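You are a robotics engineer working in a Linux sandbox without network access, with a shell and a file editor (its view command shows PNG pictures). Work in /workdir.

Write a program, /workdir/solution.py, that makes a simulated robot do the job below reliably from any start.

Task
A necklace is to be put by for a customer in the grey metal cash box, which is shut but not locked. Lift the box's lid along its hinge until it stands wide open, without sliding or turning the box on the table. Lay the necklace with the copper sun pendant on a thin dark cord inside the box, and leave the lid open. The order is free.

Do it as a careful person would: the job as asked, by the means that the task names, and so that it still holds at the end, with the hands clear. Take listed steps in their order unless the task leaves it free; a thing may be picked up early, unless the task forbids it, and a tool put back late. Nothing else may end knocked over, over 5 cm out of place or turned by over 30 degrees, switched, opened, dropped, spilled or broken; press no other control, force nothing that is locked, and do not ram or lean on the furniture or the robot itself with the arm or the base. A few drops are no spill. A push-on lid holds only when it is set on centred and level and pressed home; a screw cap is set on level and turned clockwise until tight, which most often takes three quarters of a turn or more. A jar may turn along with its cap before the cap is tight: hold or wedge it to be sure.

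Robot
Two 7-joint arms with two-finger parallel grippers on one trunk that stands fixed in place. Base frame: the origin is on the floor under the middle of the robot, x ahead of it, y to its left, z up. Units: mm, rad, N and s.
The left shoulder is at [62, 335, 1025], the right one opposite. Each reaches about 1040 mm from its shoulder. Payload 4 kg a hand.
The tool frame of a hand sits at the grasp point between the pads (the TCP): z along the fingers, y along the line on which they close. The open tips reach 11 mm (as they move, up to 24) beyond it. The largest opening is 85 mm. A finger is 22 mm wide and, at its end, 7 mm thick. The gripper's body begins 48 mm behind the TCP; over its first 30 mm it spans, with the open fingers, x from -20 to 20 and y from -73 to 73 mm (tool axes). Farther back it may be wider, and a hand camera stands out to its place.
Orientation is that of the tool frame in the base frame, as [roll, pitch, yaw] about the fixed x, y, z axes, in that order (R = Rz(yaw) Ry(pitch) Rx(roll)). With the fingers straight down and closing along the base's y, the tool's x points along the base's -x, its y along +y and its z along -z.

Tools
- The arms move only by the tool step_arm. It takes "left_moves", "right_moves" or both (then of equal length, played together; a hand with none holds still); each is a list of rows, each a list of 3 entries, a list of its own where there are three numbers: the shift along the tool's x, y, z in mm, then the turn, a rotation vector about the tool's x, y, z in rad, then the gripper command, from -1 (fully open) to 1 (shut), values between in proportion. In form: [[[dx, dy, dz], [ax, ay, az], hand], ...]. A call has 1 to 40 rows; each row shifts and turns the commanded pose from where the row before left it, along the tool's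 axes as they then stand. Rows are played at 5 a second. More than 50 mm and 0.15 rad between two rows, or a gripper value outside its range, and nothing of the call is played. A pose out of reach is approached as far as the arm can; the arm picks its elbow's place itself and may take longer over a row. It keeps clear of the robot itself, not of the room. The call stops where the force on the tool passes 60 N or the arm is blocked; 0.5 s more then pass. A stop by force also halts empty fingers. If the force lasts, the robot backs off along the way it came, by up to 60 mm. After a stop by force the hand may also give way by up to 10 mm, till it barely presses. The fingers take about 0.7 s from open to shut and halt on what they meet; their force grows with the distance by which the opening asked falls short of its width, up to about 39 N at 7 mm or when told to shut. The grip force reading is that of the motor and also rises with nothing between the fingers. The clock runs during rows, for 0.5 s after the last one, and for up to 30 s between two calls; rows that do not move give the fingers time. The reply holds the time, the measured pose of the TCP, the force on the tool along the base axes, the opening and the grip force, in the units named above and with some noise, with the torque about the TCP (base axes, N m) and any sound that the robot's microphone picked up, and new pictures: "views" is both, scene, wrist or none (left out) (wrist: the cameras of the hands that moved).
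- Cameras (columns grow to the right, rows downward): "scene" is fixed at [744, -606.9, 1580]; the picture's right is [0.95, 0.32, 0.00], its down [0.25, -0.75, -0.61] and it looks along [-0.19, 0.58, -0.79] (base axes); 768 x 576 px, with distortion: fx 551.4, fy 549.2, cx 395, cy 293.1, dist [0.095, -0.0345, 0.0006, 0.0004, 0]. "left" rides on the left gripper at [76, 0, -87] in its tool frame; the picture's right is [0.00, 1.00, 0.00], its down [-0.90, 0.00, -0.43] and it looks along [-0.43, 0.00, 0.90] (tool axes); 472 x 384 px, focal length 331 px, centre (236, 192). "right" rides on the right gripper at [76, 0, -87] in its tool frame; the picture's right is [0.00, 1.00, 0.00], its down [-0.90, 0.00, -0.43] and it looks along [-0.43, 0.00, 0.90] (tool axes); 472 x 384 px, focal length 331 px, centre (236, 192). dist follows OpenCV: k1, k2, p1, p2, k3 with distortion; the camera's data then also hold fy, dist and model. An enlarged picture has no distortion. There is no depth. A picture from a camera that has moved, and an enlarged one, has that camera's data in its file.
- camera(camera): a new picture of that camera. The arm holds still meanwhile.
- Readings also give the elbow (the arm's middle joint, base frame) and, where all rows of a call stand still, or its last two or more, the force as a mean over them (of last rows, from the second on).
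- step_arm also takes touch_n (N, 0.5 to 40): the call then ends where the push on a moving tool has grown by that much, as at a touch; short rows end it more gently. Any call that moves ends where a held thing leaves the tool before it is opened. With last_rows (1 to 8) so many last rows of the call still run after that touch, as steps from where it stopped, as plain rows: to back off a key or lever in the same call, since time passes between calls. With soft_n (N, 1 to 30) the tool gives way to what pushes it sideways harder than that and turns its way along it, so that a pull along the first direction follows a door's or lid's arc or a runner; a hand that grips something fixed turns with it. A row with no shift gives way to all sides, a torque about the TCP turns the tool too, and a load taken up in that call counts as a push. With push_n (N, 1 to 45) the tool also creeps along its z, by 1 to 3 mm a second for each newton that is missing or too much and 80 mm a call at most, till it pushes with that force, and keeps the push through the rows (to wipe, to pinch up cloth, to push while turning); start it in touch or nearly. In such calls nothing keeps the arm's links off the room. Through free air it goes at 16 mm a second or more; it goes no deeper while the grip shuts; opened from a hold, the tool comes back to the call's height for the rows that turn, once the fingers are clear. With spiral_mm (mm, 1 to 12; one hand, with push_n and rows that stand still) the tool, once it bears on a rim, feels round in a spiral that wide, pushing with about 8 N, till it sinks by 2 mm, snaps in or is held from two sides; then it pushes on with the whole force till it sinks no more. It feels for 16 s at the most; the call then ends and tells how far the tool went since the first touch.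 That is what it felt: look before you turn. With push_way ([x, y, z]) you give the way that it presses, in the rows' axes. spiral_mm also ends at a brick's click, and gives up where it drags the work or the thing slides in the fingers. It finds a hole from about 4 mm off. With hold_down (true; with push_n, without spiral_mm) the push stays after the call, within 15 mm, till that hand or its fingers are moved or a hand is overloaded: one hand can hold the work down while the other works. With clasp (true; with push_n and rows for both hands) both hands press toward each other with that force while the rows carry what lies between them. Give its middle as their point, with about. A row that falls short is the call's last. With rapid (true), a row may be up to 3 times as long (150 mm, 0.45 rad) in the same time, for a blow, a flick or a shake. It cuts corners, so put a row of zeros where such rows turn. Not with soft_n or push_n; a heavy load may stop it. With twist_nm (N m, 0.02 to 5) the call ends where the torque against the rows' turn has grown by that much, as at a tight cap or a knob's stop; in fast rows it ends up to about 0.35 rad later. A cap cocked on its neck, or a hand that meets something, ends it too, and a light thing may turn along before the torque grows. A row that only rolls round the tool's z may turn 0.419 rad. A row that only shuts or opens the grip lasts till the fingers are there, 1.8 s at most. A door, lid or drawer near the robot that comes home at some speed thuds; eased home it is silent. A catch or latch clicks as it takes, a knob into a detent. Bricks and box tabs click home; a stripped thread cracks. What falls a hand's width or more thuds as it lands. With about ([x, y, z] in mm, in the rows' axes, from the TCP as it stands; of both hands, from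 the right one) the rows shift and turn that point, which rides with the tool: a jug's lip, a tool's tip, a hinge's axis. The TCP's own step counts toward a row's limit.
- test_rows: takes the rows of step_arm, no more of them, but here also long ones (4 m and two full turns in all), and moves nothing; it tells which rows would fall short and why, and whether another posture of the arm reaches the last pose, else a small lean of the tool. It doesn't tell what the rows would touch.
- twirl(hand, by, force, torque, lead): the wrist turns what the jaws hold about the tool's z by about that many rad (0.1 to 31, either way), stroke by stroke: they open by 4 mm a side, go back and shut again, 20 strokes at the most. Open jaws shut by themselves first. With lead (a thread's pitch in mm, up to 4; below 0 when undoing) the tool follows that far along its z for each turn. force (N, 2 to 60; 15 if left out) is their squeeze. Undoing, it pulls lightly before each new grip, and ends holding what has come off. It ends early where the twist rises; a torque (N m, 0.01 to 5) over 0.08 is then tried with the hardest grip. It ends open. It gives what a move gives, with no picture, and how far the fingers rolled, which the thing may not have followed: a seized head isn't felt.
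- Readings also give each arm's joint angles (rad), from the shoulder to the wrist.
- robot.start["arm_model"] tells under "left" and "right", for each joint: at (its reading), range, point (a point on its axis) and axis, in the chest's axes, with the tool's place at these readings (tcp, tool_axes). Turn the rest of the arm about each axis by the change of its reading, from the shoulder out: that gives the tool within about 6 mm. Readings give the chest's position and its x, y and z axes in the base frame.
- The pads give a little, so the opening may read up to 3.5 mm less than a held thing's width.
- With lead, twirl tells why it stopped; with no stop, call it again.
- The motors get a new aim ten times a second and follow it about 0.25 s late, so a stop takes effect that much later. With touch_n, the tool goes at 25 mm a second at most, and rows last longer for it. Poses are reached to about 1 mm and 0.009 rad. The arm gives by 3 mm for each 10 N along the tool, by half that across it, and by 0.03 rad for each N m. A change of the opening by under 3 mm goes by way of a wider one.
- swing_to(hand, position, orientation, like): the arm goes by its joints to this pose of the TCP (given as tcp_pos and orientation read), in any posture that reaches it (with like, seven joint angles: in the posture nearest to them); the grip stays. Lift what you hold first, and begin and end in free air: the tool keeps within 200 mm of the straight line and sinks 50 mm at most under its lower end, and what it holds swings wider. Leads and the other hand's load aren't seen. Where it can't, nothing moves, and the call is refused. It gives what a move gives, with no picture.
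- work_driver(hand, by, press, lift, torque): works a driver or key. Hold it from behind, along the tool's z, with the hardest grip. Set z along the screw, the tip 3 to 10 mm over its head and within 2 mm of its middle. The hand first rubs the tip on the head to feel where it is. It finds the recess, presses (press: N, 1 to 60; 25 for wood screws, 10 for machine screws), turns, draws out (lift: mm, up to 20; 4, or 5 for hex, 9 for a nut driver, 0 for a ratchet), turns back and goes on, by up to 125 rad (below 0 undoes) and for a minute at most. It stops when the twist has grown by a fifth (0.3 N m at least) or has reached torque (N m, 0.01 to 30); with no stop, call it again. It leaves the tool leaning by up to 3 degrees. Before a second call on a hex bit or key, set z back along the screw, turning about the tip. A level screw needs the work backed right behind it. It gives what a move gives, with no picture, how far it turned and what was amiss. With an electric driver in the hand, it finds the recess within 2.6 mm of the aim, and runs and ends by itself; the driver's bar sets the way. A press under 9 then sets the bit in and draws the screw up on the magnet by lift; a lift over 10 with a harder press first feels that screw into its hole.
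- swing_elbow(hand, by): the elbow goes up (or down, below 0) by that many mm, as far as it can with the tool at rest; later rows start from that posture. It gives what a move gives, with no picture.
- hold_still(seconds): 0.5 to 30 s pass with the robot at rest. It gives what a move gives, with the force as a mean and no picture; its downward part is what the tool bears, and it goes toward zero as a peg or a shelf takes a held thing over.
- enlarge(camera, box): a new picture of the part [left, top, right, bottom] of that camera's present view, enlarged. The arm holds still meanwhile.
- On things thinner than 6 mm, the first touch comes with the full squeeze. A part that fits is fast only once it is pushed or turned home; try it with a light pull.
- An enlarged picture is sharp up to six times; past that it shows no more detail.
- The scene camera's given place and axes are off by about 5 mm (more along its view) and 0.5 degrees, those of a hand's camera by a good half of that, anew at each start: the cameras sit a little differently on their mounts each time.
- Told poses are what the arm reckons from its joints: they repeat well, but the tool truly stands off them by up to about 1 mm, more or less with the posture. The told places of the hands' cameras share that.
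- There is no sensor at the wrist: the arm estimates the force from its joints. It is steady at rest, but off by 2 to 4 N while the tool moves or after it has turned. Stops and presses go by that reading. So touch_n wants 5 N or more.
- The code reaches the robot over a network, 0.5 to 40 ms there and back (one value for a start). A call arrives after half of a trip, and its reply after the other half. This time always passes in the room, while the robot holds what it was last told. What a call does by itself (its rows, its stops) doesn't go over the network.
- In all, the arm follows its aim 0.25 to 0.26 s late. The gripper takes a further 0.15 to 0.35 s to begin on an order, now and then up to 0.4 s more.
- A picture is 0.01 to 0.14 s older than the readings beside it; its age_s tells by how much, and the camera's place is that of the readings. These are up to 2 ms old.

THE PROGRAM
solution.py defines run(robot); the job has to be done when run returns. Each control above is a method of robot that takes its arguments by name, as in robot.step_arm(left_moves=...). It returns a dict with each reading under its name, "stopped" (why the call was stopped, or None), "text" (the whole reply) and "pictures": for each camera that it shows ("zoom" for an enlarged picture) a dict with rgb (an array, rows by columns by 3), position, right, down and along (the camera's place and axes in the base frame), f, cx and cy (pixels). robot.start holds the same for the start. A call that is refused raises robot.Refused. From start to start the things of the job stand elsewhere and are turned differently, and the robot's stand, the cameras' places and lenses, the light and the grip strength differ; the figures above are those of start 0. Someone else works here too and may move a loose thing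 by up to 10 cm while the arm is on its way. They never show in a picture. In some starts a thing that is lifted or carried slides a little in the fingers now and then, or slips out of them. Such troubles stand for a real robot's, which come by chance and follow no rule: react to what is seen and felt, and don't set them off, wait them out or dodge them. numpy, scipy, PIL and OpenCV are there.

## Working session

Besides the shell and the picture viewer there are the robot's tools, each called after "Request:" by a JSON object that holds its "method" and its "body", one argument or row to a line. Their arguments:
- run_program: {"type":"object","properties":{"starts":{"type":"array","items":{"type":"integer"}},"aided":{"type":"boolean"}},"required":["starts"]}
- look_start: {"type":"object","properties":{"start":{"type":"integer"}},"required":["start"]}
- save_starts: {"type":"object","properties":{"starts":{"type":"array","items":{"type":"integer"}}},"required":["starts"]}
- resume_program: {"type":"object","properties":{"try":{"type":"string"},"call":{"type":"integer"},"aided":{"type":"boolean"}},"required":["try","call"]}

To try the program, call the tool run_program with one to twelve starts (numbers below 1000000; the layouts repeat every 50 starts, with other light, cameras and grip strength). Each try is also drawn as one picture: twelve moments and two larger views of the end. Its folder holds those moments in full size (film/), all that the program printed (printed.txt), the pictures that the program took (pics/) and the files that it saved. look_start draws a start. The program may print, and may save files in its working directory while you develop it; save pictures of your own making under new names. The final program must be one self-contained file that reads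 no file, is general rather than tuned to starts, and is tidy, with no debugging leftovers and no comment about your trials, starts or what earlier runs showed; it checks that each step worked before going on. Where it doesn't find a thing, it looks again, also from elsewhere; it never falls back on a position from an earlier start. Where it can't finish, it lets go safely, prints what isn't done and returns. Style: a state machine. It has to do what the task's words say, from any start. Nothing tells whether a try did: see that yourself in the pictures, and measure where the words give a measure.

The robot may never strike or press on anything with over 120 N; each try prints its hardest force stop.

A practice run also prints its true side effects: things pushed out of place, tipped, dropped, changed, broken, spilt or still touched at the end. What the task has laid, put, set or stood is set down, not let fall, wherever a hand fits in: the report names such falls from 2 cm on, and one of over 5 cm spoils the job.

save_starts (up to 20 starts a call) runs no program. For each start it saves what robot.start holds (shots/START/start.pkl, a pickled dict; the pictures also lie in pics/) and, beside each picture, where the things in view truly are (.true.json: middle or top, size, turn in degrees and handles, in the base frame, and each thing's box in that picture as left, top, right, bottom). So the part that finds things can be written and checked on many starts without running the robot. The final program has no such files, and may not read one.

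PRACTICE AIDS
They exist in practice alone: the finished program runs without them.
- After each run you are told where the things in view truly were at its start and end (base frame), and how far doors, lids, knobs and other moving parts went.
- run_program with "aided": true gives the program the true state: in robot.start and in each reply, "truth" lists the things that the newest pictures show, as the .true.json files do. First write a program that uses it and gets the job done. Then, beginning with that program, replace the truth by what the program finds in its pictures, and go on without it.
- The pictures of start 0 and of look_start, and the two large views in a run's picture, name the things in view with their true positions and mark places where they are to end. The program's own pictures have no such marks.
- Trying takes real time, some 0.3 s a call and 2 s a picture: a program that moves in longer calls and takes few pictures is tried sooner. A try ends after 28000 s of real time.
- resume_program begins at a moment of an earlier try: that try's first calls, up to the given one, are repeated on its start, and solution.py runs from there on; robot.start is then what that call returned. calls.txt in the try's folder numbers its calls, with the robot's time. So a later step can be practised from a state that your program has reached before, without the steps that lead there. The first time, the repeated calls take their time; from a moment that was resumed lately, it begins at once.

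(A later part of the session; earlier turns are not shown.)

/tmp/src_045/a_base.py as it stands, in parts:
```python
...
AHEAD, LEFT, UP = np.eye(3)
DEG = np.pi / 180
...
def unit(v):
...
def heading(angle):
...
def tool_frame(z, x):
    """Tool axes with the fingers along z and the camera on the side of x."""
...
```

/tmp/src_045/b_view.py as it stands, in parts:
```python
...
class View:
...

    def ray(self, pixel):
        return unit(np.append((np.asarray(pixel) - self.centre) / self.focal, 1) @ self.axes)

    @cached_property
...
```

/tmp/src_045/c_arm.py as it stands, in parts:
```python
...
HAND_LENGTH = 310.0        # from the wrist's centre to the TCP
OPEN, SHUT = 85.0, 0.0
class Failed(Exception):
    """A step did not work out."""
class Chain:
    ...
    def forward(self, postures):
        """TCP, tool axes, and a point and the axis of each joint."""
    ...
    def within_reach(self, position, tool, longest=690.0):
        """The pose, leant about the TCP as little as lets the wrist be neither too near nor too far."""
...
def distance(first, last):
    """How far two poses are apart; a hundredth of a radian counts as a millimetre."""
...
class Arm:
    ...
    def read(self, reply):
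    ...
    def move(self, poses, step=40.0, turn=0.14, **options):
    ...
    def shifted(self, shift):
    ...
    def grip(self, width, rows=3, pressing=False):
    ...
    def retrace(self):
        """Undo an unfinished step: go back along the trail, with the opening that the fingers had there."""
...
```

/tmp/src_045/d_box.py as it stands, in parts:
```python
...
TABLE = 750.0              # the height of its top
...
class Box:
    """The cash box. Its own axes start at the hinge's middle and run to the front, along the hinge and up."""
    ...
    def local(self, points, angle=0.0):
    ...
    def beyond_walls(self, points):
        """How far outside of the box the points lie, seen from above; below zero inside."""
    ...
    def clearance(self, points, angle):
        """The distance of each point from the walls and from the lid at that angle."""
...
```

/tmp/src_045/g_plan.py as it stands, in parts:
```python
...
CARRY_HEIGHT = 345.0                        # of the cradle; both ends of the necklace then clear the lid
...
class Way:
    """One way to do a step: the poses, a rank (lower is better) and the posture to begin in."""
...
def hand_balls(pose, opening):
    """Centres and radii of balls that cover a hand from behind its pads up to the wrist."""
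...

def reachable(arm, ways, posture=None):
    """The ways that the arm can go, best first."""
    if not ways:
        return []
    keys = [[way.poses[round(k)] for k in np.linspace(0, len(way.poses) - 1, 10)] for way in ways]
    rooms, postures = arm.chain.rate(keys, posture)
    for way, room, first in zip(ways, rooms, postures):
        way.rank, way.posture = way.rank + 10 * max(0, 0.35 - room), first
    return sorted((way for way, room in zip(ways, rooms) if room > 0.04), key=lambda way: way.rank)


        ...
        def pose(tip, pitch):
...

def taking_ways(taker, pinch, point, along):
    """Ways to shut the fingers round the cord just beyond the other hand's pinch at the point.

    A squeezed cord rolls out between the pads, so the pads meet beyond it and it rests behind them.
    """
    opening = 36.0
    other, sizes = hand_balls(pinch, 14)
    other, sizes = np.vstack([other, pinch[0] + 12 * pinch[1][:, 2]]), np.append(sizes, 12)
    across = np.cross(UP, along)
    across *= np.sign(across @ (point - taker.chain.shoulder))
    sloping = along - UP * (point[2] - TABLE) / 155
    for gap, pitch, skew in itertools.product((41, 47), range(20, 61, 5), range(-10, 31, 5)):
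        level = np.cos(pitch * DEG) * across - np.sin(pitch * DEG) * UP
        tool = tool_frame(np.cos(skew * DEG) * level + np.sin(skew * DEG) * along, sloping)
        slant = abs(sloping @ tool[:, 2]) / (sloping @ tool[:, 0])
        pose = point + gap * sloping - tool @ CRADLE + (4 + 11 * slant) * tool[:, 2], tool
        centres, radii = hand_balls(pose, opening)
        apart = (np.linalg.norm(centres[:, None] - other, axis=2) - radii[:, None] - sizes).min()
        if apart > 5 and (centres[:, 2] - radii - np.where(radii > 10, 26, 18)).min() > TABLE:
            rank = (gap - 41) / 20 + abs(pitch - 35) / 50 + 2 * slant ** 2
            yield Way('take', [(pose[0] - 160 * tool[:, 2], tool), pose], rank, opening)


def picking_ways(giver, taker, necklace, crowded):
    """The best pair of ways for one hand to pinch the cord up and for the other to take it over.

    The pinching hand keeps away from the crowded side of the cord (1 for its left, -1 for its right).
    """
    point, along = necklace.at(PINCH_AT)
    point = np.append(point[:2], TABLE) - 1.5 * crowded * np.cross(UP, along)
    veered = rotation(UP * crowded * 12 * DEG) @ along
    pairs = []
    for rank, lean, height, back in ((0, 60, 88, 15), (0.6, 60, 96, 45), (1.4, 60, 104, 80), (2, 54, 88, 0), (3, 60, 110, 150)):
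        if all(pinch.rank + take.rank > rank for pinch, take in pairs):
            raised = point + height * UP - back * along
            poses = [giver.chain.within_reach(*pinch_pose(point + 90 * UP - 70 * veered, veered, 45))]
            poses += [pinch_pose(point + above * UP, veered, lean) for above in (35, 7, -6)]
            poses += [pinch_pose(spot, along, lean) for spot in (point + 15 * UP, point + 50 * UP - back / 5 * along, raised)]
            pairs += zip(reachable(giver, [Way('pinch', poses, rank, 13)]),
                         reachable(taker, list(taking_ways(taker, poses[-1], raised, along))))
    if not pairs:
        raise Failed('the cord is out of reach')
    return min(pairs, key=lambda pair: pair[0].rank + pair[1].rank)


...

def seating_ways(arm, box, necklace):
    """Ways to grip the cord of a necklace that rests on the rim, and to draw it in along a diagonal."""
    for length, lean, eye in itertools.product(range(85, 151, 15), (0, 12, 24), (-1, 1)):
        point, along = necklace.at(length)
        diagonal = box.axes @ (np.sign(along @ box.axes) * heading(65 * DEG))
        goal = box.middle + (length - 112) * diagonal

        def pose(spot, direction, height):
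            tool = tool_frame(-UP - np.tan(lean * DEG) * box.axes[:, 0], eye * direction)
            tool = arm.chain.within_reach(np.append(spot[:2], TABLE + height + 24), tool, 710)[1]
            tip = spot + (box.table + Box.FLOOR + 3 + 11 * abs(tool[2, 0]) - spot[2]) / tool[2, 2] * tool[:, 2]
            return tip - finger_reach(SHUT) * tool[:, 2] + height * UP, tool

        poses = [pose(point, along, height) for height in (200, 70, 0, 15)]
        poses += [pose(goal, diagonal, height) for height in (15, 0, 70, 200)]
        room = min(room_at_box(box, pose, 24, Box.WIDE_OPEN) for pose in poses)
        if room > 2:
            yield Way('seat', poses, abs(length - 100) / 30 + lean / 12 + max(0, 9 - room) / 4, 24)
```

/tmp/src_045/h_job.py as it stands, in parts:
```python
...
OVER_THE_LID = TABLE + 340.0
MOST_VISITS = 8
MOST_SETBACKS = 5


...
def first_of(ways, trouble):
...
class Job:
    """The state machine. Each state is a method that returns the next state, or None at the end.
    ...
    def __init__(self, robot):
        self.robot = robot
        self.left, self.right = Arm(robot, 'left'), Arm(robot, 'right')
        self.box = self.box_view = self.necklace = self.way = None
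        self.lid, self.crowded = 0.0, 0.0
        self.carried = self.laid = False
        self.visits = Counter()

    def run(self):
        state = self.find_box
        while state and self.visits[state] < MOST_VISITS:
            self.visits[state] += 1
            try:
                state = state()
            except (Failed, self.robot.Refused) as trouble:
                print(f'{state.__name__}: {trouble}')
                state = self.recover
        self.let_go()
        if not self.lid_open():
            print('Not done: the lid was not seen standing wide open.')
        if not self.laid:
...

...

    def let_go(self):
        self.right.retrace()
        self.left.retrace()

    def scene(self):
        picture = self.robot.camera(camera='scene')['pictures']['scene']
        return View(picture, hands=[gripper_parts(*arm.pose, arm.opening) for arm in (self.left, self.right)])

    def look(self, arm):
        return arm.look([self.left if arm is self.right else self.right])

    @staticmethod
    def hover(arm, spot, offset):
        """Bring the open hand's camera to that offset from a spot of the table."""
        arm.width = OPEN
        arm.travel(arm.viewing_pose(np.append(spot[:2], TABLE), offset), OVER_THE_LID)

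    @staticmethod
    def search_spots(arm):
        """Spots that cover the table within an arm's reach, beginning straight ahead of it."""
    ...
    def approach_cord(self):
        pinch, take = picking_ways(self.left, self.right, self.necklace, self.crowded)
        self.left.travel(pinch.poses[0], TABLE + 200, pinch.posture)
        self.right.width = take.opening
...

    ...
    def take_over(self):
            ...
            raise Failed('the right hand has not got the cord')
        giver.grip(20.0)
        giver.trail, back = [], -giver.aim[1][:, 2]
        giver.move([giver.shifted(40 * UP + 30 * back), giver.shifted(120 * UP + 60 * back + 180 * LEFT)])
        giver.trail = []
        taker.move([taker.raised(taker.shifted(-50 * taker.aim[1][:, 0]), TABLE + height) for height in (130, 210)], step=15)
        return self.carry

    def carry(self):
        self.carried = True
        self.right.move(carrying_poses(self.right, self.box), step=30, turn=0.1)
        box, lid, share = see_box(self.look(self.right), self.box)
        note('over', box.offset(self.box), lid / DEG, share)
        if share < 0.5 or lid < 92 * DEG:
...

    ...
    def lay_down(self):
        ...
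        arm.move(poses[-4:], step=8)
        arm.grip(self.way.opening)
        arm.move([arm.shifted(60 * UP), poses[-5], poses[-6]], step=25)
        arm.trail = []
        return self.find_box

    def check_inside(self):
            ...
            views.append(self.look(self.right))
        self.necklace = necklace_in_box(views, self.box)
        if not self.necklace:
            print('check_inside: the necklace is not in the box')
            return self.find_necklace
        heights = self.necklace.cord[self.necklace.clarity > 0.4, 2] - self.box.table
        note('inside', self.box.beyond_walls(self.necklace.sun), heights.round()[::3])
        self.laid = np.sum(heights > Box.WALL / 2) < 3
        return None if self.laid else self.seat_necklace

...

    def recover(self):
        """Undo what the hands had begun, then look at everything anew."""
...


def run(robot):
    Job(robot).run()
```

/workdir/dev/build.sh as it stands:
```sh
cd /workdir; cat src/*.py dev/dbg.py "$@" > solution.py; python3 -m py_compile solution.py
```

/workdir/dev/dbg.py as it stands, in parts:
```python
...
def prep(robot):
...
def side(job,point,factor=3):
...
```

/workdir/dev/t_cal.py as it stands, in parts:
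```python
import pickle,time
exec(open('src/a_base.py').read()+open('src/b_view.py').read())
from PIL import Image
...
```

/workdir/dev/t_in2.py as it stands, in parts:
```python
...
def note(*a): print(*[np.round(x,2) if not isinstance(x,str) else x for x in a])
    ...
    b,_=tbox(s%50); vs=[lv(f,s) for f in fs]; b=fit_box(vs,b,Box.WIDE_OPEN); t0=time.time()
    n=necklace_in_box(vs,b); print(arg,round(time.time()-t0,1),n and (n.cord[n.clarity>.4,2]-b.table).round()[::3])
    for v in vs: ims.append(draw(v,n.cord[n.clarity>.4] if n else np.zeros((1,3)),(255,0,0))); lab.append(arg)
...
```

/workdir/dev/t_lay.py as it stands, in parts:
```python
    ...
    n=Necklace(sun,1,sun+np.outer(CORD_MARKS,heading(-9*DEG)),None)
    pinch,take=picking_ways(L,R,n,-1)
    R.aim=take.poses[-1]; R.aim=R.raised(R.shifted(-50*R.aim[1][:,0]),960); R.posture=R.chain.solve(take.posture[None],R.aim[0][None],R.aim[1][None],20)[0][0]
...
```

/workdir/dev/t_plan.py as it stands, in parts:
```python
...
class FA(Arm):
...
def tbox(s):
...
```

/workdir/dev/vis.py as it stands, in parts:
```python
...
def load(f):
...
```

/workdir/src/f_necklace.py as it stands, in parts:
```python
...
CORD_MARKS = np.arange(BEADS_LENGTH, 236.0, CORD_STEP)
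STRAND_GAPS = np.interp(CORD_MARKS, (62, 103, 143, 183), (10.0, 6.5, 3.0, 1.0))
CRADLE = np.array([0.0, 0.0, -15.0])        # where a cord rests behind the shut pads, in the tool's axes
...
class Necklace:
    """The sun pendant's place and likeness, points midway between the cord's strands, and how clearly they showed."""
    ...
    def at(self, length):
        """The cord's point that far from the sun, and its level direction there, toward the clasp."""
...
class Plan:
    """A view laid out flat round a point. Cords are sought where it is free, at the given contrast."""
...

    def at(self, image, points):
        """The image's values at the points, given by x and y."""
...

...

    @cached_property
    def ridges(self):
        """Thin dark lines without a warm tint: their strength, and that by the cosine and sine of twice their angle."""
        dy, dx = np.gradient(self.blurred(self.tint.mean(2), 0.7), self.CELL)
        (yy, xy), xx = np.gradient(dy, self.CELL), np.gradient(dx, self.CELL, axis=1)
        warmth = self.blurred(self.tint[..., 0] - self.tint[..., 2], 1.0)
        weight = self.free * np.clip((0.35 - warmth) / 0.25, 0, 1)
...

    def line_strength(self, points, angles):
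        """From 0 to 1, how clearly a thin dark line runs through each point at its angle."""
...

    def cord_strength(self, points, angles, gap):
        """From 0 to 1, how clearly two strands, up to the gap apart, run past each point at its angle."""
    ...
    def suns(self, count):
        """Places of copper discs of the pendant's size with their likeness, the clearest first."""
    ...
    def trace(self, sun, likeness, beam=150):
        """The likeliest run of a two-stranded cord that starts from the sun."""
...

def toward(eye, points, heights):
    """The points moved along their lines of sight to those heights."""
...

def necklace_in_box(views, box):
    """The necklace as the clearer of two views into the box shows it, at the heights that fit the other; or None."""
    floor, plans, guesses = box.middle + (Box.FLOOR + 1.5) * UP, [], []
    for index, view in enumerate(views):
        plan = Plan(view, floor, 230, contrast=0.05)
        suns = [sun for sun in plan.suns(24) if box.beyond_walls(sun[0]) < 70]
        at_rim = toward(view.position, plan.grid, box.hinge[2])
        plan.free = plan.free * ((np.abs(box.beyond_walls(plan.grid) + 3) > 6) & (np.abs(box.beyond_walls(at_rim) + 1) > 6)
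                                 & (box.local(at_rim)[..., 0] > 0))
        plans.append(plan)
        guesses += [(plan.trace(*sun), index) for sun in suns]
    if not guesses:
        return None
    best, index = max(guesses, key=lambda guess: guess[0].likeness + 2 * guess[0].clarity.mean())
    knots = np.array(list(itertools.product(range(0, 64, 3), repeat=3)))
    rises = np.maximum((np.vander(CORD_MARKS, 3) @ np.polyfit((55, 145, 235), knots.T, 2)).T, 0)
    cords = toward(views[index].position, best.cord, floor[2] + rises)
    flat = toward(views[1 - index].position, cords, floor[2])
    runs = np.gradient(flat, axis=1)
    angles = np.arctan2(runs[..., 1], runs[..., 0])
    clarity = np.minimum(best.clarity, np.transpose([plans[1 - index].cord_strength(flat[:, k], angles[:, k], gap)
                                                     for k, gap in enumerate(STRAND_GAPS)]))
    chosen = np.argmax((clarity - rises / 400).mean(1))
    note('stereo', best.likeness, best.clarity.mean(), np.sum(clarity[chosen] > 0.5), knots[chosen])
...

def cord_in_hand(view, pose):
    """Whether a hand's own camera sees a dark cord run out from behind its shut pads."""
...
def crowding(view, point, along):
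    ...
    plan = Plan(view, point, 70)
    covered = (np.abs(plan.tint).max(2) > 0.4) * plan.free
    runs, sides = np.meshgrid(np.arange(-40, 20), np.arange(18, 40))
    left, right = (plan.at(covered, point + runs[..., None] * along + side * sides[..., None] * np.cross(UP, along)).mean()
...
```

View /tmp/m.png

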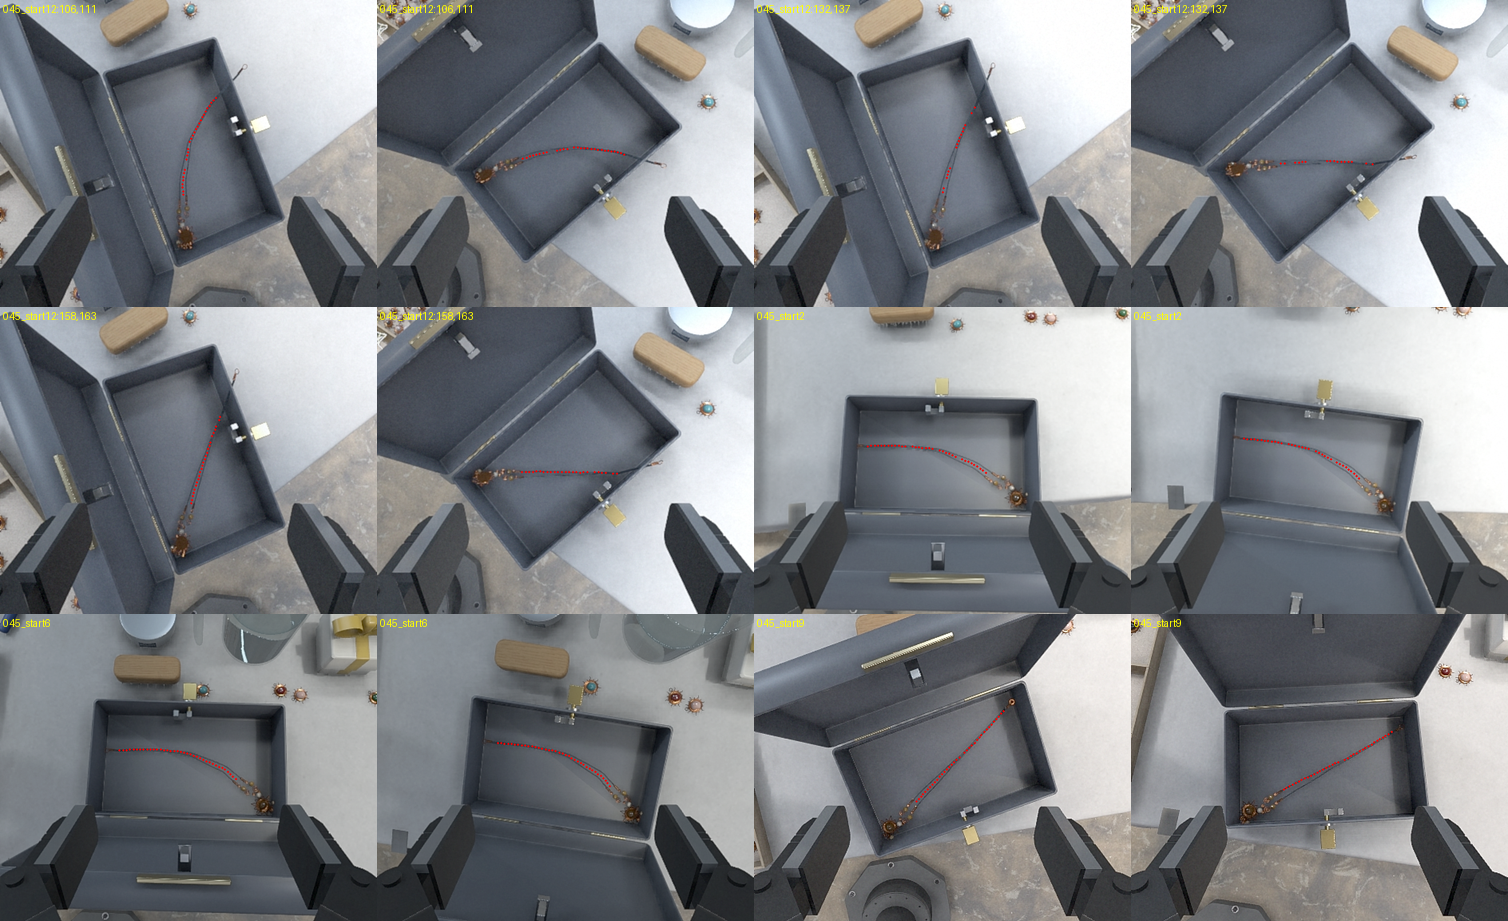

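```bash
cd /workdir; python3 - <<'EOF'
p='src/f_necklace.py'; s=open(p).read()
a=s.index('def toward'); b=s.index('def cord_in_hand')
s=s[:a]+'''def necklace_in_box(views, box):
    """The necklace as the clearer of two views into the box shows it, or None; and whether both its ends are on the floor."""
    floor, sights = box.middle + (Box.FLOOR + 1.5) * UP, {}
    for view in views:
        plan = Plan(view, floor, 230, contrast=0.05)
        sights[view] = plan, [sun for sun in plan.suns(24) if box.beyond_walls(sun[0]) < 70]
        rim = view.at_height(plan.grid, box.hinge[2])
        plan.free *= (np.abs(box.beyond_walls(plan.grid) + 3) > 5) & (np.abs(box.beyond_walls(rim)) > 6) & (box.local(rim)[..., 0] > 0)
    guesses = [(sights[view][0].trace(*sun), view, other) for view, other in (views, views[::-1]) for sun in sights[view][1]]
    guesses = [guess for guess in guesses if np.sum(guess[0].clarity > 0.6) >= 14]
    if not guesses:
        return None, False
    found, view, other = max(guesses, key=lambda guess: guess[0].likeness + 2 * guess[0].clarity.mean())
    (plan, suns), tail = sights[other], CORD_MARKS >= 200
    runs = np.gradient(found.cord[tail], axis=0)
    matches = [plan.cord_strength(other.at_height(view.at_height(found.cord[tail], floor[2] + rise), floor[2]),
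                                  np.arctan2(runs[:, 1], runs[:, 0]), STRAND_GAPS[-1]) for rise in range(0, 21, 2)]
    tail_down = np.minimum(matches, found.clarity[tail]).mean(1).max() > 0.4
    note('inside', found.likeness, np.sum(found.clarity > 0.6), np.minimum(matches, found.clarity[tail]).mean(1), [np.linalg.norm(sun - found.sun) for sun, _ in suns])
    return found, tail_down and any(np.linalg.norm(sun - found.sun) < 10 for sun, _ in suns)


'''+s[b:]
s=s.replace('''    def line_strength(self''','''    @cached_property
    def bare(self):
        """1 where nothing but the table shows."""
        return (np.abs(self.tint).max(2) < 0.4) * self.free

    def line_strength(self''')
s=s.replace('''    covered = (np.abs(plan.tint).max(2) > 0.4) * plan.free
''','''    covered = plan.free - plan.bare
''')
open(p,'w').write(s)
p='src/b_view.py'; s=open(p).read()
s=s.replace('''    def ray(self, pixel):
        return unit(np.append((np.asarray(pixel) - self.centre) / self.focal, 1) @ self.axes)
''','''    def at_height(self, points, height):
        """The points moved along their lines of sight to that height."""
        rays = points - self.position
        return self.position + rays * (height - self.position[2]) / rays[..., 2:]
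''')
open(p,'w').write(s)
p='dev/t_in2.py'; s=open(p).read()
s=s.replace("n=necklace_in_box(vs,b); print(arg,round(time.time()-t0,1),n and (n.cord[n.clarity>.4,2]-b.table).round()[::3])","n,ok=necklace_in_box(vs,b); print(arg,round(time.time()-t0,1),n is not None,ok)")
open(p,'w').write(s)
EOF
grep -n "\.ray(" src/*.py; python3 dev/t_in2.py 045_start12:106,111 045_start12:132,137 045_start12:158,163 045_start2 045_start6 045_start9 045_start12:035,035
```

```text
inside 0.68 32 [0.   0.   0.   0.   0.   0.   0.01 0.02 0.07 0.13 0.2 ] [  4.24 308.94 302.83 292.27 297.91]
045_start12:106,111 0.8 True False
inside 0.67 28 [0.   0.   0.   0.   0.   0.   0.   0.01 0.04 0.04 0.04] [  5.53 307.24 294.82 288.73 301.07]
045_start12:132,137 0.7 True False
inside 0.69 31 [0.01 0.   0.   0.   0.   0.   0.   0.   0.   0.   0.  ] [  4.37 307.77 299.77 290.4  294.6   15.  ]
045_start12:158,163 0.9 True False
inside 0.53 37 [0.91 0.89 0.41 0.06 0.   0.   0.   0.   0.01 0.01 0.  ] [4.37]
045_start2 0.5 True True
inside 0.59 37 [0.92 0.91 0.55 0.11 0.   0.   0.   0.   0.01 0.03 0.04] [  0.85 175.73 174.75 233.28 246.26 194.91 262.2 ]
045_start6 1.0 True True
inside 0.55 37 [0.74 0.37 0.09 0.   0.   0.01 0.04 0.02 0.01 0.01 0.03] [  3.   354.79  24.16]
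045_start9 0.6 True True
045_start12:035,035 0.5 False False
```

```bash
cd /workdir; python3 - <<'EOF'
p='src/f_necklace.py'; s=open(p).read()
s=s.replace("for rise in range(0, 21, 2)]","for rise in range(-10, 19, 2)]")
open(p,'w').write(s)
p='src/g_plan.py'; s=open(p).read()
s=s.replace('''def reachable(arm''','''def room_over_lid(box, arm, pose):
    """The least distance of the hand and the forearm from the open box."""
    centres, radii = hand_balls(pose, OPEN)
    forearm = np.linspace(pose[0] - HAND_LENGTH * pose[1][:, 2], arm.chain.shoulder + 150 * UP, 16)[:8]
    return (box.clearance(np.vstack([centres, forearm]), Box.WIDE_OPEN) - np.append(radii, [50] * 8)).min()


def reachable(arm''')
s=s.replace("def taking_ways(taker, pinch, point, along):","def taking_ways(taker, box, pinch, point, along):")
s=s.replace('''            rank = (gap - 41) / 20 + abs(pitch - 35) / 50 + 2 * slant ** 2
            yield Way('take', [(pose[0] - 160 * tool[:, 2], tool), pose], rank, opening)
''','''            poses = [(pose[0] - back * tool[:, 2] + above * UP, tool) for back, above in ((140, 90), (60, 0), (0, 0))]
            room = min(room_over_lid(box, taker, pose) for pose in poses)
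            if room > 20:
                yield Way('take', poses, (gap - 41) / 20 + abs(pitch - 35) / 50 + 2 * slant ** 2 + max(0, 60 - room) / 20, opening)
''')
s=s.replace("def picking_ways(giver, taker, necklace, crowded):","def picking_ways(giver, taker, box, necklace, crowded):")
s=s.replace("taking_ways(taker, poses[-1], raised, along)","taking_ways(taker, box, poses[-1], raised, along)")
s=s.replace('''def seating_ways(''','''def putting_aside_ways(arm, box, view):
    """Ways to lower the cradled necklace onto a bare strip of the table that the view shows."""
    plan, ways = Plan(view, box.middle, 400), []
    runs, sides = np.meshgrid(np.arange(-125, 170, 6), np.arange(-36, 37, 6))
    for x, y, bearing in itertools.product(range(-150, 151, 25), range(-300, 301, 25), range(-90, 91, 15)):
        spot, along = box.middle + [x, y, 0], heading(bearing * DEG)
        covered = 1 - plan.at(plan.bare, spot + runs[..., None] * along + sides[..., None] * np.cross(UP, along)).mean()
        if covered < 0.25:
            tool = arm.chain.within_reach(spot + 40 * UP, tool_frame(-UP, along))[1]
            poses = [arm.chain.within_reach(spot + height * UP - tool @ CRADLE, tool) for height in (CARRY_HEIGHT, 150, 43)]
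            if min(room_over_lid(box, arm, pose) for pose in poses) > 15:
                ways.append(Way('aside', poses, 30 * covered + abs(bearing) / 90, 20))
    return sorted(ways, key=lambda way: way.rank)[:30]


def seating_ways(''')
open(p,'w').write(s)
p='src/h_job.py'; s=open(p).read()
s=s.replace("picking_ways(self.left, self.right, self.necklace","picking_ways(self.left, self.right, self.box, self.necklace")
s=s.replace('''        self.necklace = necklace_in_box(views, self.box)
''','''        self.necklace, self.laid = necklace_in_box(views, self.box)
''')
s=s.replace('''        heights = self.necklace.cord[self.necklace.clarity > 0.4, 2] - self.box.table
        note('inside', self.box.beyond_walls(self.necklace.sun), heights.round()[::3])
        self.laid = np.sum(heights > Box.WALL / 2) < 3
''','')
open(p,'w').write(s)
EOF
sed -i 's/picking_ways(L,R,n,-1)/picking_ways(L,R,b,n,-1)/' dev/t_lay.py dev/t_clear.py
cat > dev/t_clear.py <<'EOF'
exec(open('/workdir/dev/t_plan.py').read().split("if __name__")[0])
for s in range(30):
    d=pickle.load(open(f'/workdir/shots/{s}/start.pkl','rb')); R=FA(d,'right'); L=FA(d,'left')
    b,T=tbox(s); out=[]
    sun=np.array(T['copper sun necklace']['centre'])-[691,284,753]+[580,292,751.5]
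    for h in (-9,-15):
      n=Necklace(sun,1,sun+np.outer(CORD_MARKS,heading(h*DEG)),None); t0=time.time()
      pinch,take=picking_ways(L,R,b,n,-1)
      out.append(f'z{take.poses[-1][1][:,2].round(2).tolist()} {pinch.rank:.1f} {take.rank:.2f} room {[round(room_over_lid(b,R,p)) for p in take.poses]} {time.time()-t0:.1f}s')
    print(s,b.middle[:2].round(),round(b.facing/DEG)%360,sun[:2],*out)
# worst case boxes
d=pickle.load(open(f'/workdir/shots/12/start.pkl','rb')); R=FA(d,'right'); L=FA(d,'left')
for sx,sy in itertools.product((0,50,100),(-50,0,50)):
  out=[]
  for bx in (600,650,700):
   for f in (240,270,300):
    b=Box(bx+sx,-230+sy,750,f*DEG); sun=np.array([580+sx,292+sy,751.5]); n=Necklace(sun,1,sun+np.outer(CORD_MARKS,heading(-12*DEG)),None)
    try: pinch,take=picking_ways(L,R,b,n,-1); out.append(f'{pinch.rank+take.rank:.1f}/{min(room_over_lid(b,R,p) for p in take.poses):.0f}')
    except Failed: out.append('NONE')
  print(sx,sy,out)
EOF
python3 dev/t_clear.py
```

```text
0 [ 666. -242.] 358 [580. 292.] z[0.12, 0.76, -0.64] 1.8 0.32 room [178, 82, 78] 0.8s z[0.11, 0.76, -0.64] 1.6 0.22 room [174, 76, 72] 0.7s
1 [ 634. -314.] 196 [580. 242.] z[-0.05, 0.82, -0.56] 1.7 0.03 room [137, 71, 98] 0.7s z[0.04, 0.82, -0.56] 1.6 0.03 room [135, 69, 101] 0.7s
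2 [ 662. -379.] 354 [630. 242.] z[0.13, 0.81, -0.57] 0.1 0.22 room [169, 110, 122] 0.2s z[0.13, 0.81, -0.57] 0.0 0.09 room [166, 104, 115] 0.2s
3 [ 688. -372.] 282 [630. 292.] z[0.14, 0.86, -0.5] 1.8 0.25 room [183, 154, 172] 0.8s z[0.21, 0.79, -0.57] 0.0 0.19 room [204, 166, 177] 0.2s
4 [ 646. -344.] 325 [580. 292.] z[0.13, 0.81, -0.57] 1.8 0.17 room [170, 110, 129] 0.7s z[0.04, 0.82, -0.56] 1.6 0.03 room [161, 90, 110] 0.6s
5 [ 645. -400.] 314 [580. 292.] z[0.13, 0.81, -0.57] 1.8 0.17 room [201, 165, 188] 0.6s z[0.04, 0.82, -0.56] 1.6 0.03 room [185, 143, 168] 0.6s
6 [ 705. -302.] 0 [580. 342.] z[0.21, 0.74, -0.64] 1.7 1.01 room [225, 170, 176] 0.8s z[0.21, 0.79, -0.57] 1.3 0.17 room [193, 145, 158] 0.6s
7 [ 754. -295.] 195 [680. 242.] z[0.22, 0.84, -0.5] 0.6 0.36 room [153, 128, 147] 0.4s z[0.21, 0.79, -0.57] 0.6 0.20 room [157, 138, 153] 0.4s
8 [ 790. -227.] 184 [680. 342.] z[0.32, 0.89, -0.34] 1.9 0.55 room [235, 171, 191] 0.8s z[0.32, 0.85, -0.42] 1.4 0.41 room [246, 195, 209] 0.7s
9 [ 703. -277.] 191 [630. 342.] z[0.23, 0.88, -0.42] 1.6 0.39 room [191, 181, 211] 0.7s z[0.22, 0.84, -0.5] 1.2 0.25 room [215, 189, 217] 0.6s
10 [ 696. -291.] 204 [630. 242.] z[0.13, 0.81, -0.57] 0.1 0.19 room [125, 66, 93] 0.1s z[0.13, 0.81, -0.57] 0.0 0.14 room [113, 59, 84] 0.2s
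11 [ 607. -419.] 348 [580. 242.] z[-0.05, 0.82, -0.56] 1.7 0.03 room [172, 119, 131] 0.6s z[0.04, 0.82, -0.56] 1.6 0.03 room [171, 118, 130] 0.7s
12 [ 752. -251.] 259 [680. 292.] z[0.22, 0.84, -0.5] 2.1 0.38 room [127, 64, 87] 0.8s z[0.31, 0.81, -0.5] 0.6 0.45 room [121, 58, 80] 0.4s
13 [ 748. -357.] 212 [680. 292.] z[0.21, 0.79, -0.57] 2.1 0.36 room [239, 209, 235] 0.9s z[0.31, 0.81, -0.5] 0.6 0.36 room [208, 186, 214] 0.4s
14 [ 751. -466.] 97 [680. 242.] z[0.22, 0.84, -0.5] 0.6 0.36 room [365, 326, 342] 0.4s z[0.21, 0.79, -0.57] 0.6 0.20 room [392, 345, 354] 0.4s
15 [ 714. -359.] 182 [680. 292.] z[0.22, 0.84, -0.5] 2.1 0.38 room [255, 243, 260] 0.9s z[0.31, 0.81, -0.5] 0.6 0.36 room [253, 238, 252] 0.4s
16 [ 720. -333.] 177 [630. 292.] z[0.14, 0.86, -0.5] 1.8 0.25 room [234, 216, 229] 0.9s z[0.21, 0.79, -0.57] 0.0 0.20 room [257, 230, 239] 0.2s
17 [ 730. -231.] 164 [680. 292.] z[0.21, 0.79, -0.57] 2.1 0.36 room [236, 193, 189] 0.9s z[0.31, 0.81, -0.5] 0.6 0.36 room [207, 158, 157] 0.4s
18 [ 696. -328.] 29 [630. 292.] z[0.14, 0.86, -0.5] 1.8 0.25 room [177, 148, 167] 0.9s z[0.21, 0.79, -0.57] 0.0 0.17 room [198, 159, 171] 0.2s
19 [ 625. -358.] 176 [580. 292.] z[0.13, 0.81, -0.57] 1.8 0.17 room [232, 217, 244] 0.7s z[0.04, 0.82, -0.56] 1.6 0.03 room [207, 191, 224] 0.7s
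20 [ 705. -407.] 328 [630. 292.] z[0.14, 0.86, -0.5] 1.8 0.25 room [180, 161, 190] 0.8s z[0.21, 0.79, -0.57] 0.0 0.17 room [207, 173, 194] 0.2s
21 [ 678. -264.] 195 [630. 342.] z[0.23, 0.88, -0.42] 1.6 0.39 room [159, 143, 177] 0.7s z[0.22, 0.84, -0.5] 1.2 0.25 room [185, 153, 183] 0.6s
22 [ 689. -321.] 103 [630. 292.] z[0.14, 0.86, -0.5] 1.8 0.25 room [307, 249, 258] 0.7s z[0.21, 0.79, -0.57] 0.0 0.18 room [316, 265, 267] 0.1s
23 [ 771. -343.] 18 [680. 292.] z[0.21, 0.79, -0.57] 2.1 0.36 room [232, 199, 215] 0.8s z[0.31, 0.81, -0.5] 0.6 0.36 room [198, 177, 196] 0.4s
24 [ 683. -290.] 87 [630. 292.] z[0.14, 0.86, -0.5] 1.8 0.25 room [257, 212, 216] 0.7s z[0.21, 0.79, -0.57] 0.0 0.17 room [275, 229, 227] 0.1s
25 [ 714. -333.] 178 [580. 292.] z[0.13, 0.81, -0.57] 1.8 0.17 room [261, 239, 245] 0.6s z[0.04, 0.82, -0.56] 1.6 0.03 room [230, 208, 230] 0.6s
26 [ 659. -301.] 179 [630. 292.] z[0.14, 0.86, -0.5] 1.8 0.25 room [178, 154, 190] 0.7s z[0.21, 0.79, -0.57] 0.0 0.17 room [204, 164, 193] 0.1s
27 [ 606. -333.] 183 [580. 342.] z[0.21, 0.74, -0.64] 1.6 1.00 room [277, 247, 262] 0.8s z[0.21, 0.79, -0.57] 1.3 0.17 room [240, 220, 243] 0.6s
28 [ 714. -280.] 201 [630. 292.] z[0.14, 0.86, -0.5] 1.8 0.25 room [161, 116, 146] 0.7s z[0.21, 0.79, -0.57] 0.0 0.17 room [163, 125, 148] 0.1s
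29 [ 625. -407.] 186 [580. 292.] z[0.13, 0.81, -0.57] 1.8 0.17 room [246, 234, 261] 0.5s z[0.04, 0.82, -0.56] 1.6 0.03 room [223, 209, 240] 0.6s
0 -50 ['2.0/66', '1.8/65', '2.0/62', '2.0/60', '1.8/65', '1.9/64', '2.0/65', '1.8/72', '1.8/59']
0 0 ['2.2/68', '1.9/60', '2.0/62', '2.0/60', '1.9/64', '1.9/64', '2.0/65', '1.9/73', '1.8/59']
0 50 ['2.5/48', '2.0/58', '2.0/75', '2.0/65', '2.0/68', '1.9/55', '2.0/80', '2.0/87', '1.7/76']
50 -50 ['0.6/59', '0.4/70', '0.4/62', '0.4/60', '0.4/77', '0.4/79', '0.4/65', '0.3/59', '0.3/76']
50 0 ['1.4/54', '1.2/67', '1.2/75', '1.2/65', '1.2/78', '1.2/95', '1.2/80', '1.2/91', '1.2/117']
50 50 ['3.0/44', '2.6/53', '2.2/71', '2.5/54', '2.2/66', '1.8/72', '1.8/68', '1.9/58', '1.8/96']
100 -50 ['1.1/73', '0.9/66', '0.9/71', '1.1/79', '0.9/72', '0.9/93', '0.9/83', '0.9/83', '0.9/116']
100 0 ['2.4/58', '2.3/73', '2.3/94', '2.3/80', '2.3/85', '1.5/55', '1.4/58', '2.0/58', '1.2/80']
100 50 ['2.7/59', '3.2/53', '2.2/76', '2.2/77', '2.3/59', '2.2/100', '2.2/120', '2.2/84', '2.2/125']
```

```bash
cd /workdir; python3 - <<'EOF'
p='src/g_plan.py'; s=open(p).read()
a=s.index('def putting_aside_ways'); b=s.index('def seating_ways')
s=s[:a]+'''def putting_aside_ways(arm, box, view):
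    """Ways to lower the cradled necklace onto the barest strips of the table that the hand's view shows."""
    below = np.append(arm.aim[0][:2], TABLE)
    plan, strips = Plan(view, below, 400), []
    runs, sides = np.mgrid[-125:170:6, -36:37:6][..., None]
    for x, y, bearing in itertools.product(range(-150, 151, 30), range(-270, 271, 30), range(-90, 91, 15)):
        spot, along = below + [x, y, 0], heading(bearing * DEG)
        strips.append((1 - plan.at(plan.bare, spot + runs * along + sides * np.cross(UP, along)).mean(), spot, along))
    for covered, spot, along in sorted(strips, key=lambda strip: strip[0])[:60]:
        tool = arm.chain.within_reach(spot + 30 * UP, tool_frame(-UP, along))[1]
        poses = [arm.chain.within_reach(spot + height * UP - tool @ CRADLE, tool) for height in (CARRY_HEIGHT, 150, 43)]
        if min(room_over_lid(box, arm, pose) for pose in poses) > 15:
            yield Way('aside', poses, 30 * covered + distance(arm.aim, poses[0]) / 300, 20)


'''+s[b:]
open(p,'w').write(s)
p='src/h_job.py'; s=open(p).read()
s=s.replace("self.carried = self.laid = False","self.holding = self.carried = self.laid = False")
s=s.replace('''            except (Failed, self.robot.Refused) as trouble:
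                print(f'{state.__name__}: {trouble}')
                state = self.recover
        self.let_go()
''','''            except (Failed, self.robot.Refused) as trouble:
                print(f'{state.__name__}: {trouble}')
                state = self.let_go
''')
s=s.replace('''        while state and self.visits[state] < MOST_VISITS:
            self.visits[state] += 1
            try:
''','''        while state and self.visits[self.let_go] < MOST_VISITS:
            self.visits[state] += 1
            try:
                if self.visits[state] > MOST_VISITS:
                    raise Failed('tried too often')
''')
s=s.replace('''    def let_go(self):
        self.right.retrace()
        self.left.retrace()

''','')
s=s.replace('''        giver.grip(20.0)
        giver.trail, back = [], -giver.aim[1][:, 2]
''','''        giver.grip(20.0)
        self.holding, giver.trail, taker.trail = True, [], []
        back = -giver.aim[1][:, 2]
''')
s=s.replace('''for height in (130, 210)], step=15)
        return self.carry''','''for height in (130, 210)], step=15)
        taker.trail = []
        return self.carry''')
s=s.replace('''step=30, turn=0.1)
        box, lid''','''step=30, turn=0.1)
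        self.right.trail = []
        box, lid''')
s=s.replace('''        arm.grip(self.way.opening)
        arm.move([arm.shifted(60 * UP)''','''        arm.grip(self.way.opening)
        self.holding = False
        arm.move([arm.shifted(60 * UP)''')
a=s.index('    def recover'); b=s.index('def run(robot)')
s=s[:a]+'''    def let_go(self):
        """Undo what the hands had begun and put the necklace down, then look at everything anew."""
        arm = self.right
        arm.retrace()
        self.left.retrace()
        if self.holding:
            ways = reachable(arm, list(putting_aside_ways(arm, self.box, self.look(arm))), arm.posture)
            way = first_of(ways, 'there is no room to put the necklace down')
            note('aside', way.rank, way.poses[-1][0])
            arm.move(way.poses[:2], step=20, turn=0.1)
            arm.move(way.poses[2:], step=8)
            arm.grip(way.opening)
            self.holding, arm.trail = False, []
            arm.move(way.poses[1::-1], step=25)
            arm.trail = []
        return self.find_box if self.visits[self.let_go] <= MOST_SETBACKS else None


'''+s[b:]
open(p,'w').write(s)
EOF
cat > dev/x5.py <<'EOF'
def run(robot):
    prep(robot); j=Job(robot); R=j.right; b=Box(752,-251,750,259*DEG)
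    pts=R.chain.forward(R.posture[None])[2][0]
    print(R.pose[0],R.posture,pts[3:],robot.start['right_elbow'],room_over_lid(b,R,R.pose))
    side(j,pts[5],2.5)
EOF
sh dev/build.sh dev/x5.py
```

```text
(no output)
```

Request:
{"method": "resume_program", "body": {
  "try": "045_start12",
  "call": 38
}}

```text
start 12: the program ran to its end; ended at 60 s after 4 calls; force stops 0; side effects: none; picture: runs/046_start12/film.png
truly, at the start (base frame, mm): lid of the cash box middle [752.0, -252.0, 828.0], turned to -0.0 degrees (shut 0.0, open 100.0); copper sun necklace middle [791.0, 284.0, 753.0], turned -90.0 degrees; cash box middle [751.0, -256.0, 777.0], turned -11.0 degrees; turquoise shell pendant middle [680.0, 82.0, 757.0], turned -90.0 degrees; drop charm middle [677.0, 113.0, 756.0], turned -90.0 degrees; green stone pendant middle [681.0, 135.0, 759.0], turned -90.0 degrees; dolphin charm middle [686.0, 103.0, 756.0], turned -90.0 degrees; malachite sun pendant middle [685.0, 28.0, 758.0], turned -90.0 degrees; shell charm middle [702.0, 98.0, 756.0], turned -90.0 degrees; cash box key middle [745.0, -323.0, 785.0], turned to 90.0 degrees (shut 0.0, open 90.0); linen liner middle [702.0, 100.0, 753.0], turned -90.0 degrees; lapis sun pendant middle [685.0, -27.0, 758.0], turned -90.0 degrees; seahorse charm middle [709.0, 108.0, 758.0], turned -90.0 degrees; copper sun charm middle [716.0, 85.0, 758.0], turned -90.0 degrees; linen liner middle [702.0, -2.0, 754.0], turned -90.0 degrees; lapis pendant middle [722.0, 132.0, 758.0], turned -90.0 degrees
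truly, at the end (base frame, mm): lid of the cash box middle [773.0, -142.0, 878.0], turned to 100.0 degrees (shut 0.0, open 100.0); copper sun necklace middle [791.0, 284.0, 753.0], turned -90.0 degrees; cash box middle [751.0, -255.0, 777.0], turned -11.0 degrees; beaded ring earring middle [684.0, 328.0, 752.0], turned -90.0 degrees; lapis pendant middle [722.0, 132.0, 758.0], turned -90.0 degrees; beaded ring earring middle [683.0, 355.0, 752.0], turned -90.0 degrees; green stone pendant middle [681.0, 135.0, 759.0], turned -90.0 degrees; wire heart earring middle [734.0, 318.0, 753.0], turned -90.0 degrees; seahorse charm middle [709.0, 108.0, 758.0], turned -90.0 degrees; copper bangle middle [697.0, 200.0, 756.0], turned -90.0 degrees; peridot stone charm middle [742.0, 124.0, 757.0], turned -90.0 degrees; linen liner middle [702.0, 202.0, 754.0], turned -90.0 degrees; drop charm middle [677.0, 113.0, 756.0], turned -90.0 degrees; shell charm middle [702.0, 98.0, 756.0], turned -90.0 degrees; ray charm middle [744.0, 105.0, 755.0], turned -90.0 degrees; dolphin charm middle [686.0, 103.0, 756.0], turned -90.0 degrees
truly, parts that move: lid of the cash box turns from 0 (shut) to 100 (open) degrees: -0 at the start, -0 to 100 on the way, 100 at the end; cash box key turns from 0 (shut) to 90 (open) degrees: 90 at the start, 90 to 90 on the way, 90 at the end
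[711.9 157.  877.2] [ 0.1  1.2 -0.6  1.1 -1.   0.5 -0.1] [[ 452.  -303.8 1175.6]
 [ 574.2 -175.9 1065.2]
 [ 637.3 -113.5 1007.4]
 [ 677.4   33.1  936.9]] [451.9, -304.0, 1176.1] 0.1287779561191158
```

```bash
cd /workdir; python3 - <<'EOF'
p='src/h_job.py'; s=open(p).read()
s=s.replace('''        while state and self.visits[self.let_go] < MOST_VISITS:
            self.visits[state] += 1
            try:
                if self.visits[state] > MOST_VISITS:
                    raise Failed('tried too often')
''','''        while state and self.visits[state] < MOST_VISITS:
            self.visits[state] += 1
            try:
''')
s=s.replace("MOST_VISITS = 8\nMOST_SETBACKS = 5\n","MOST_VISITS = 12\nMOST_SETBACKS = 6\nMOST_SEATINGS = 3\n")
s=s.replace("return None if self.laid else self.seat_necklace","return None if self.laid or self.visits[self.seat_necklace] >= MOST_SEATINGS else self.seat_necklace")
open(p,'w').write(s)
EOF
sh dev/build.sh
```

```text
(no output)
```

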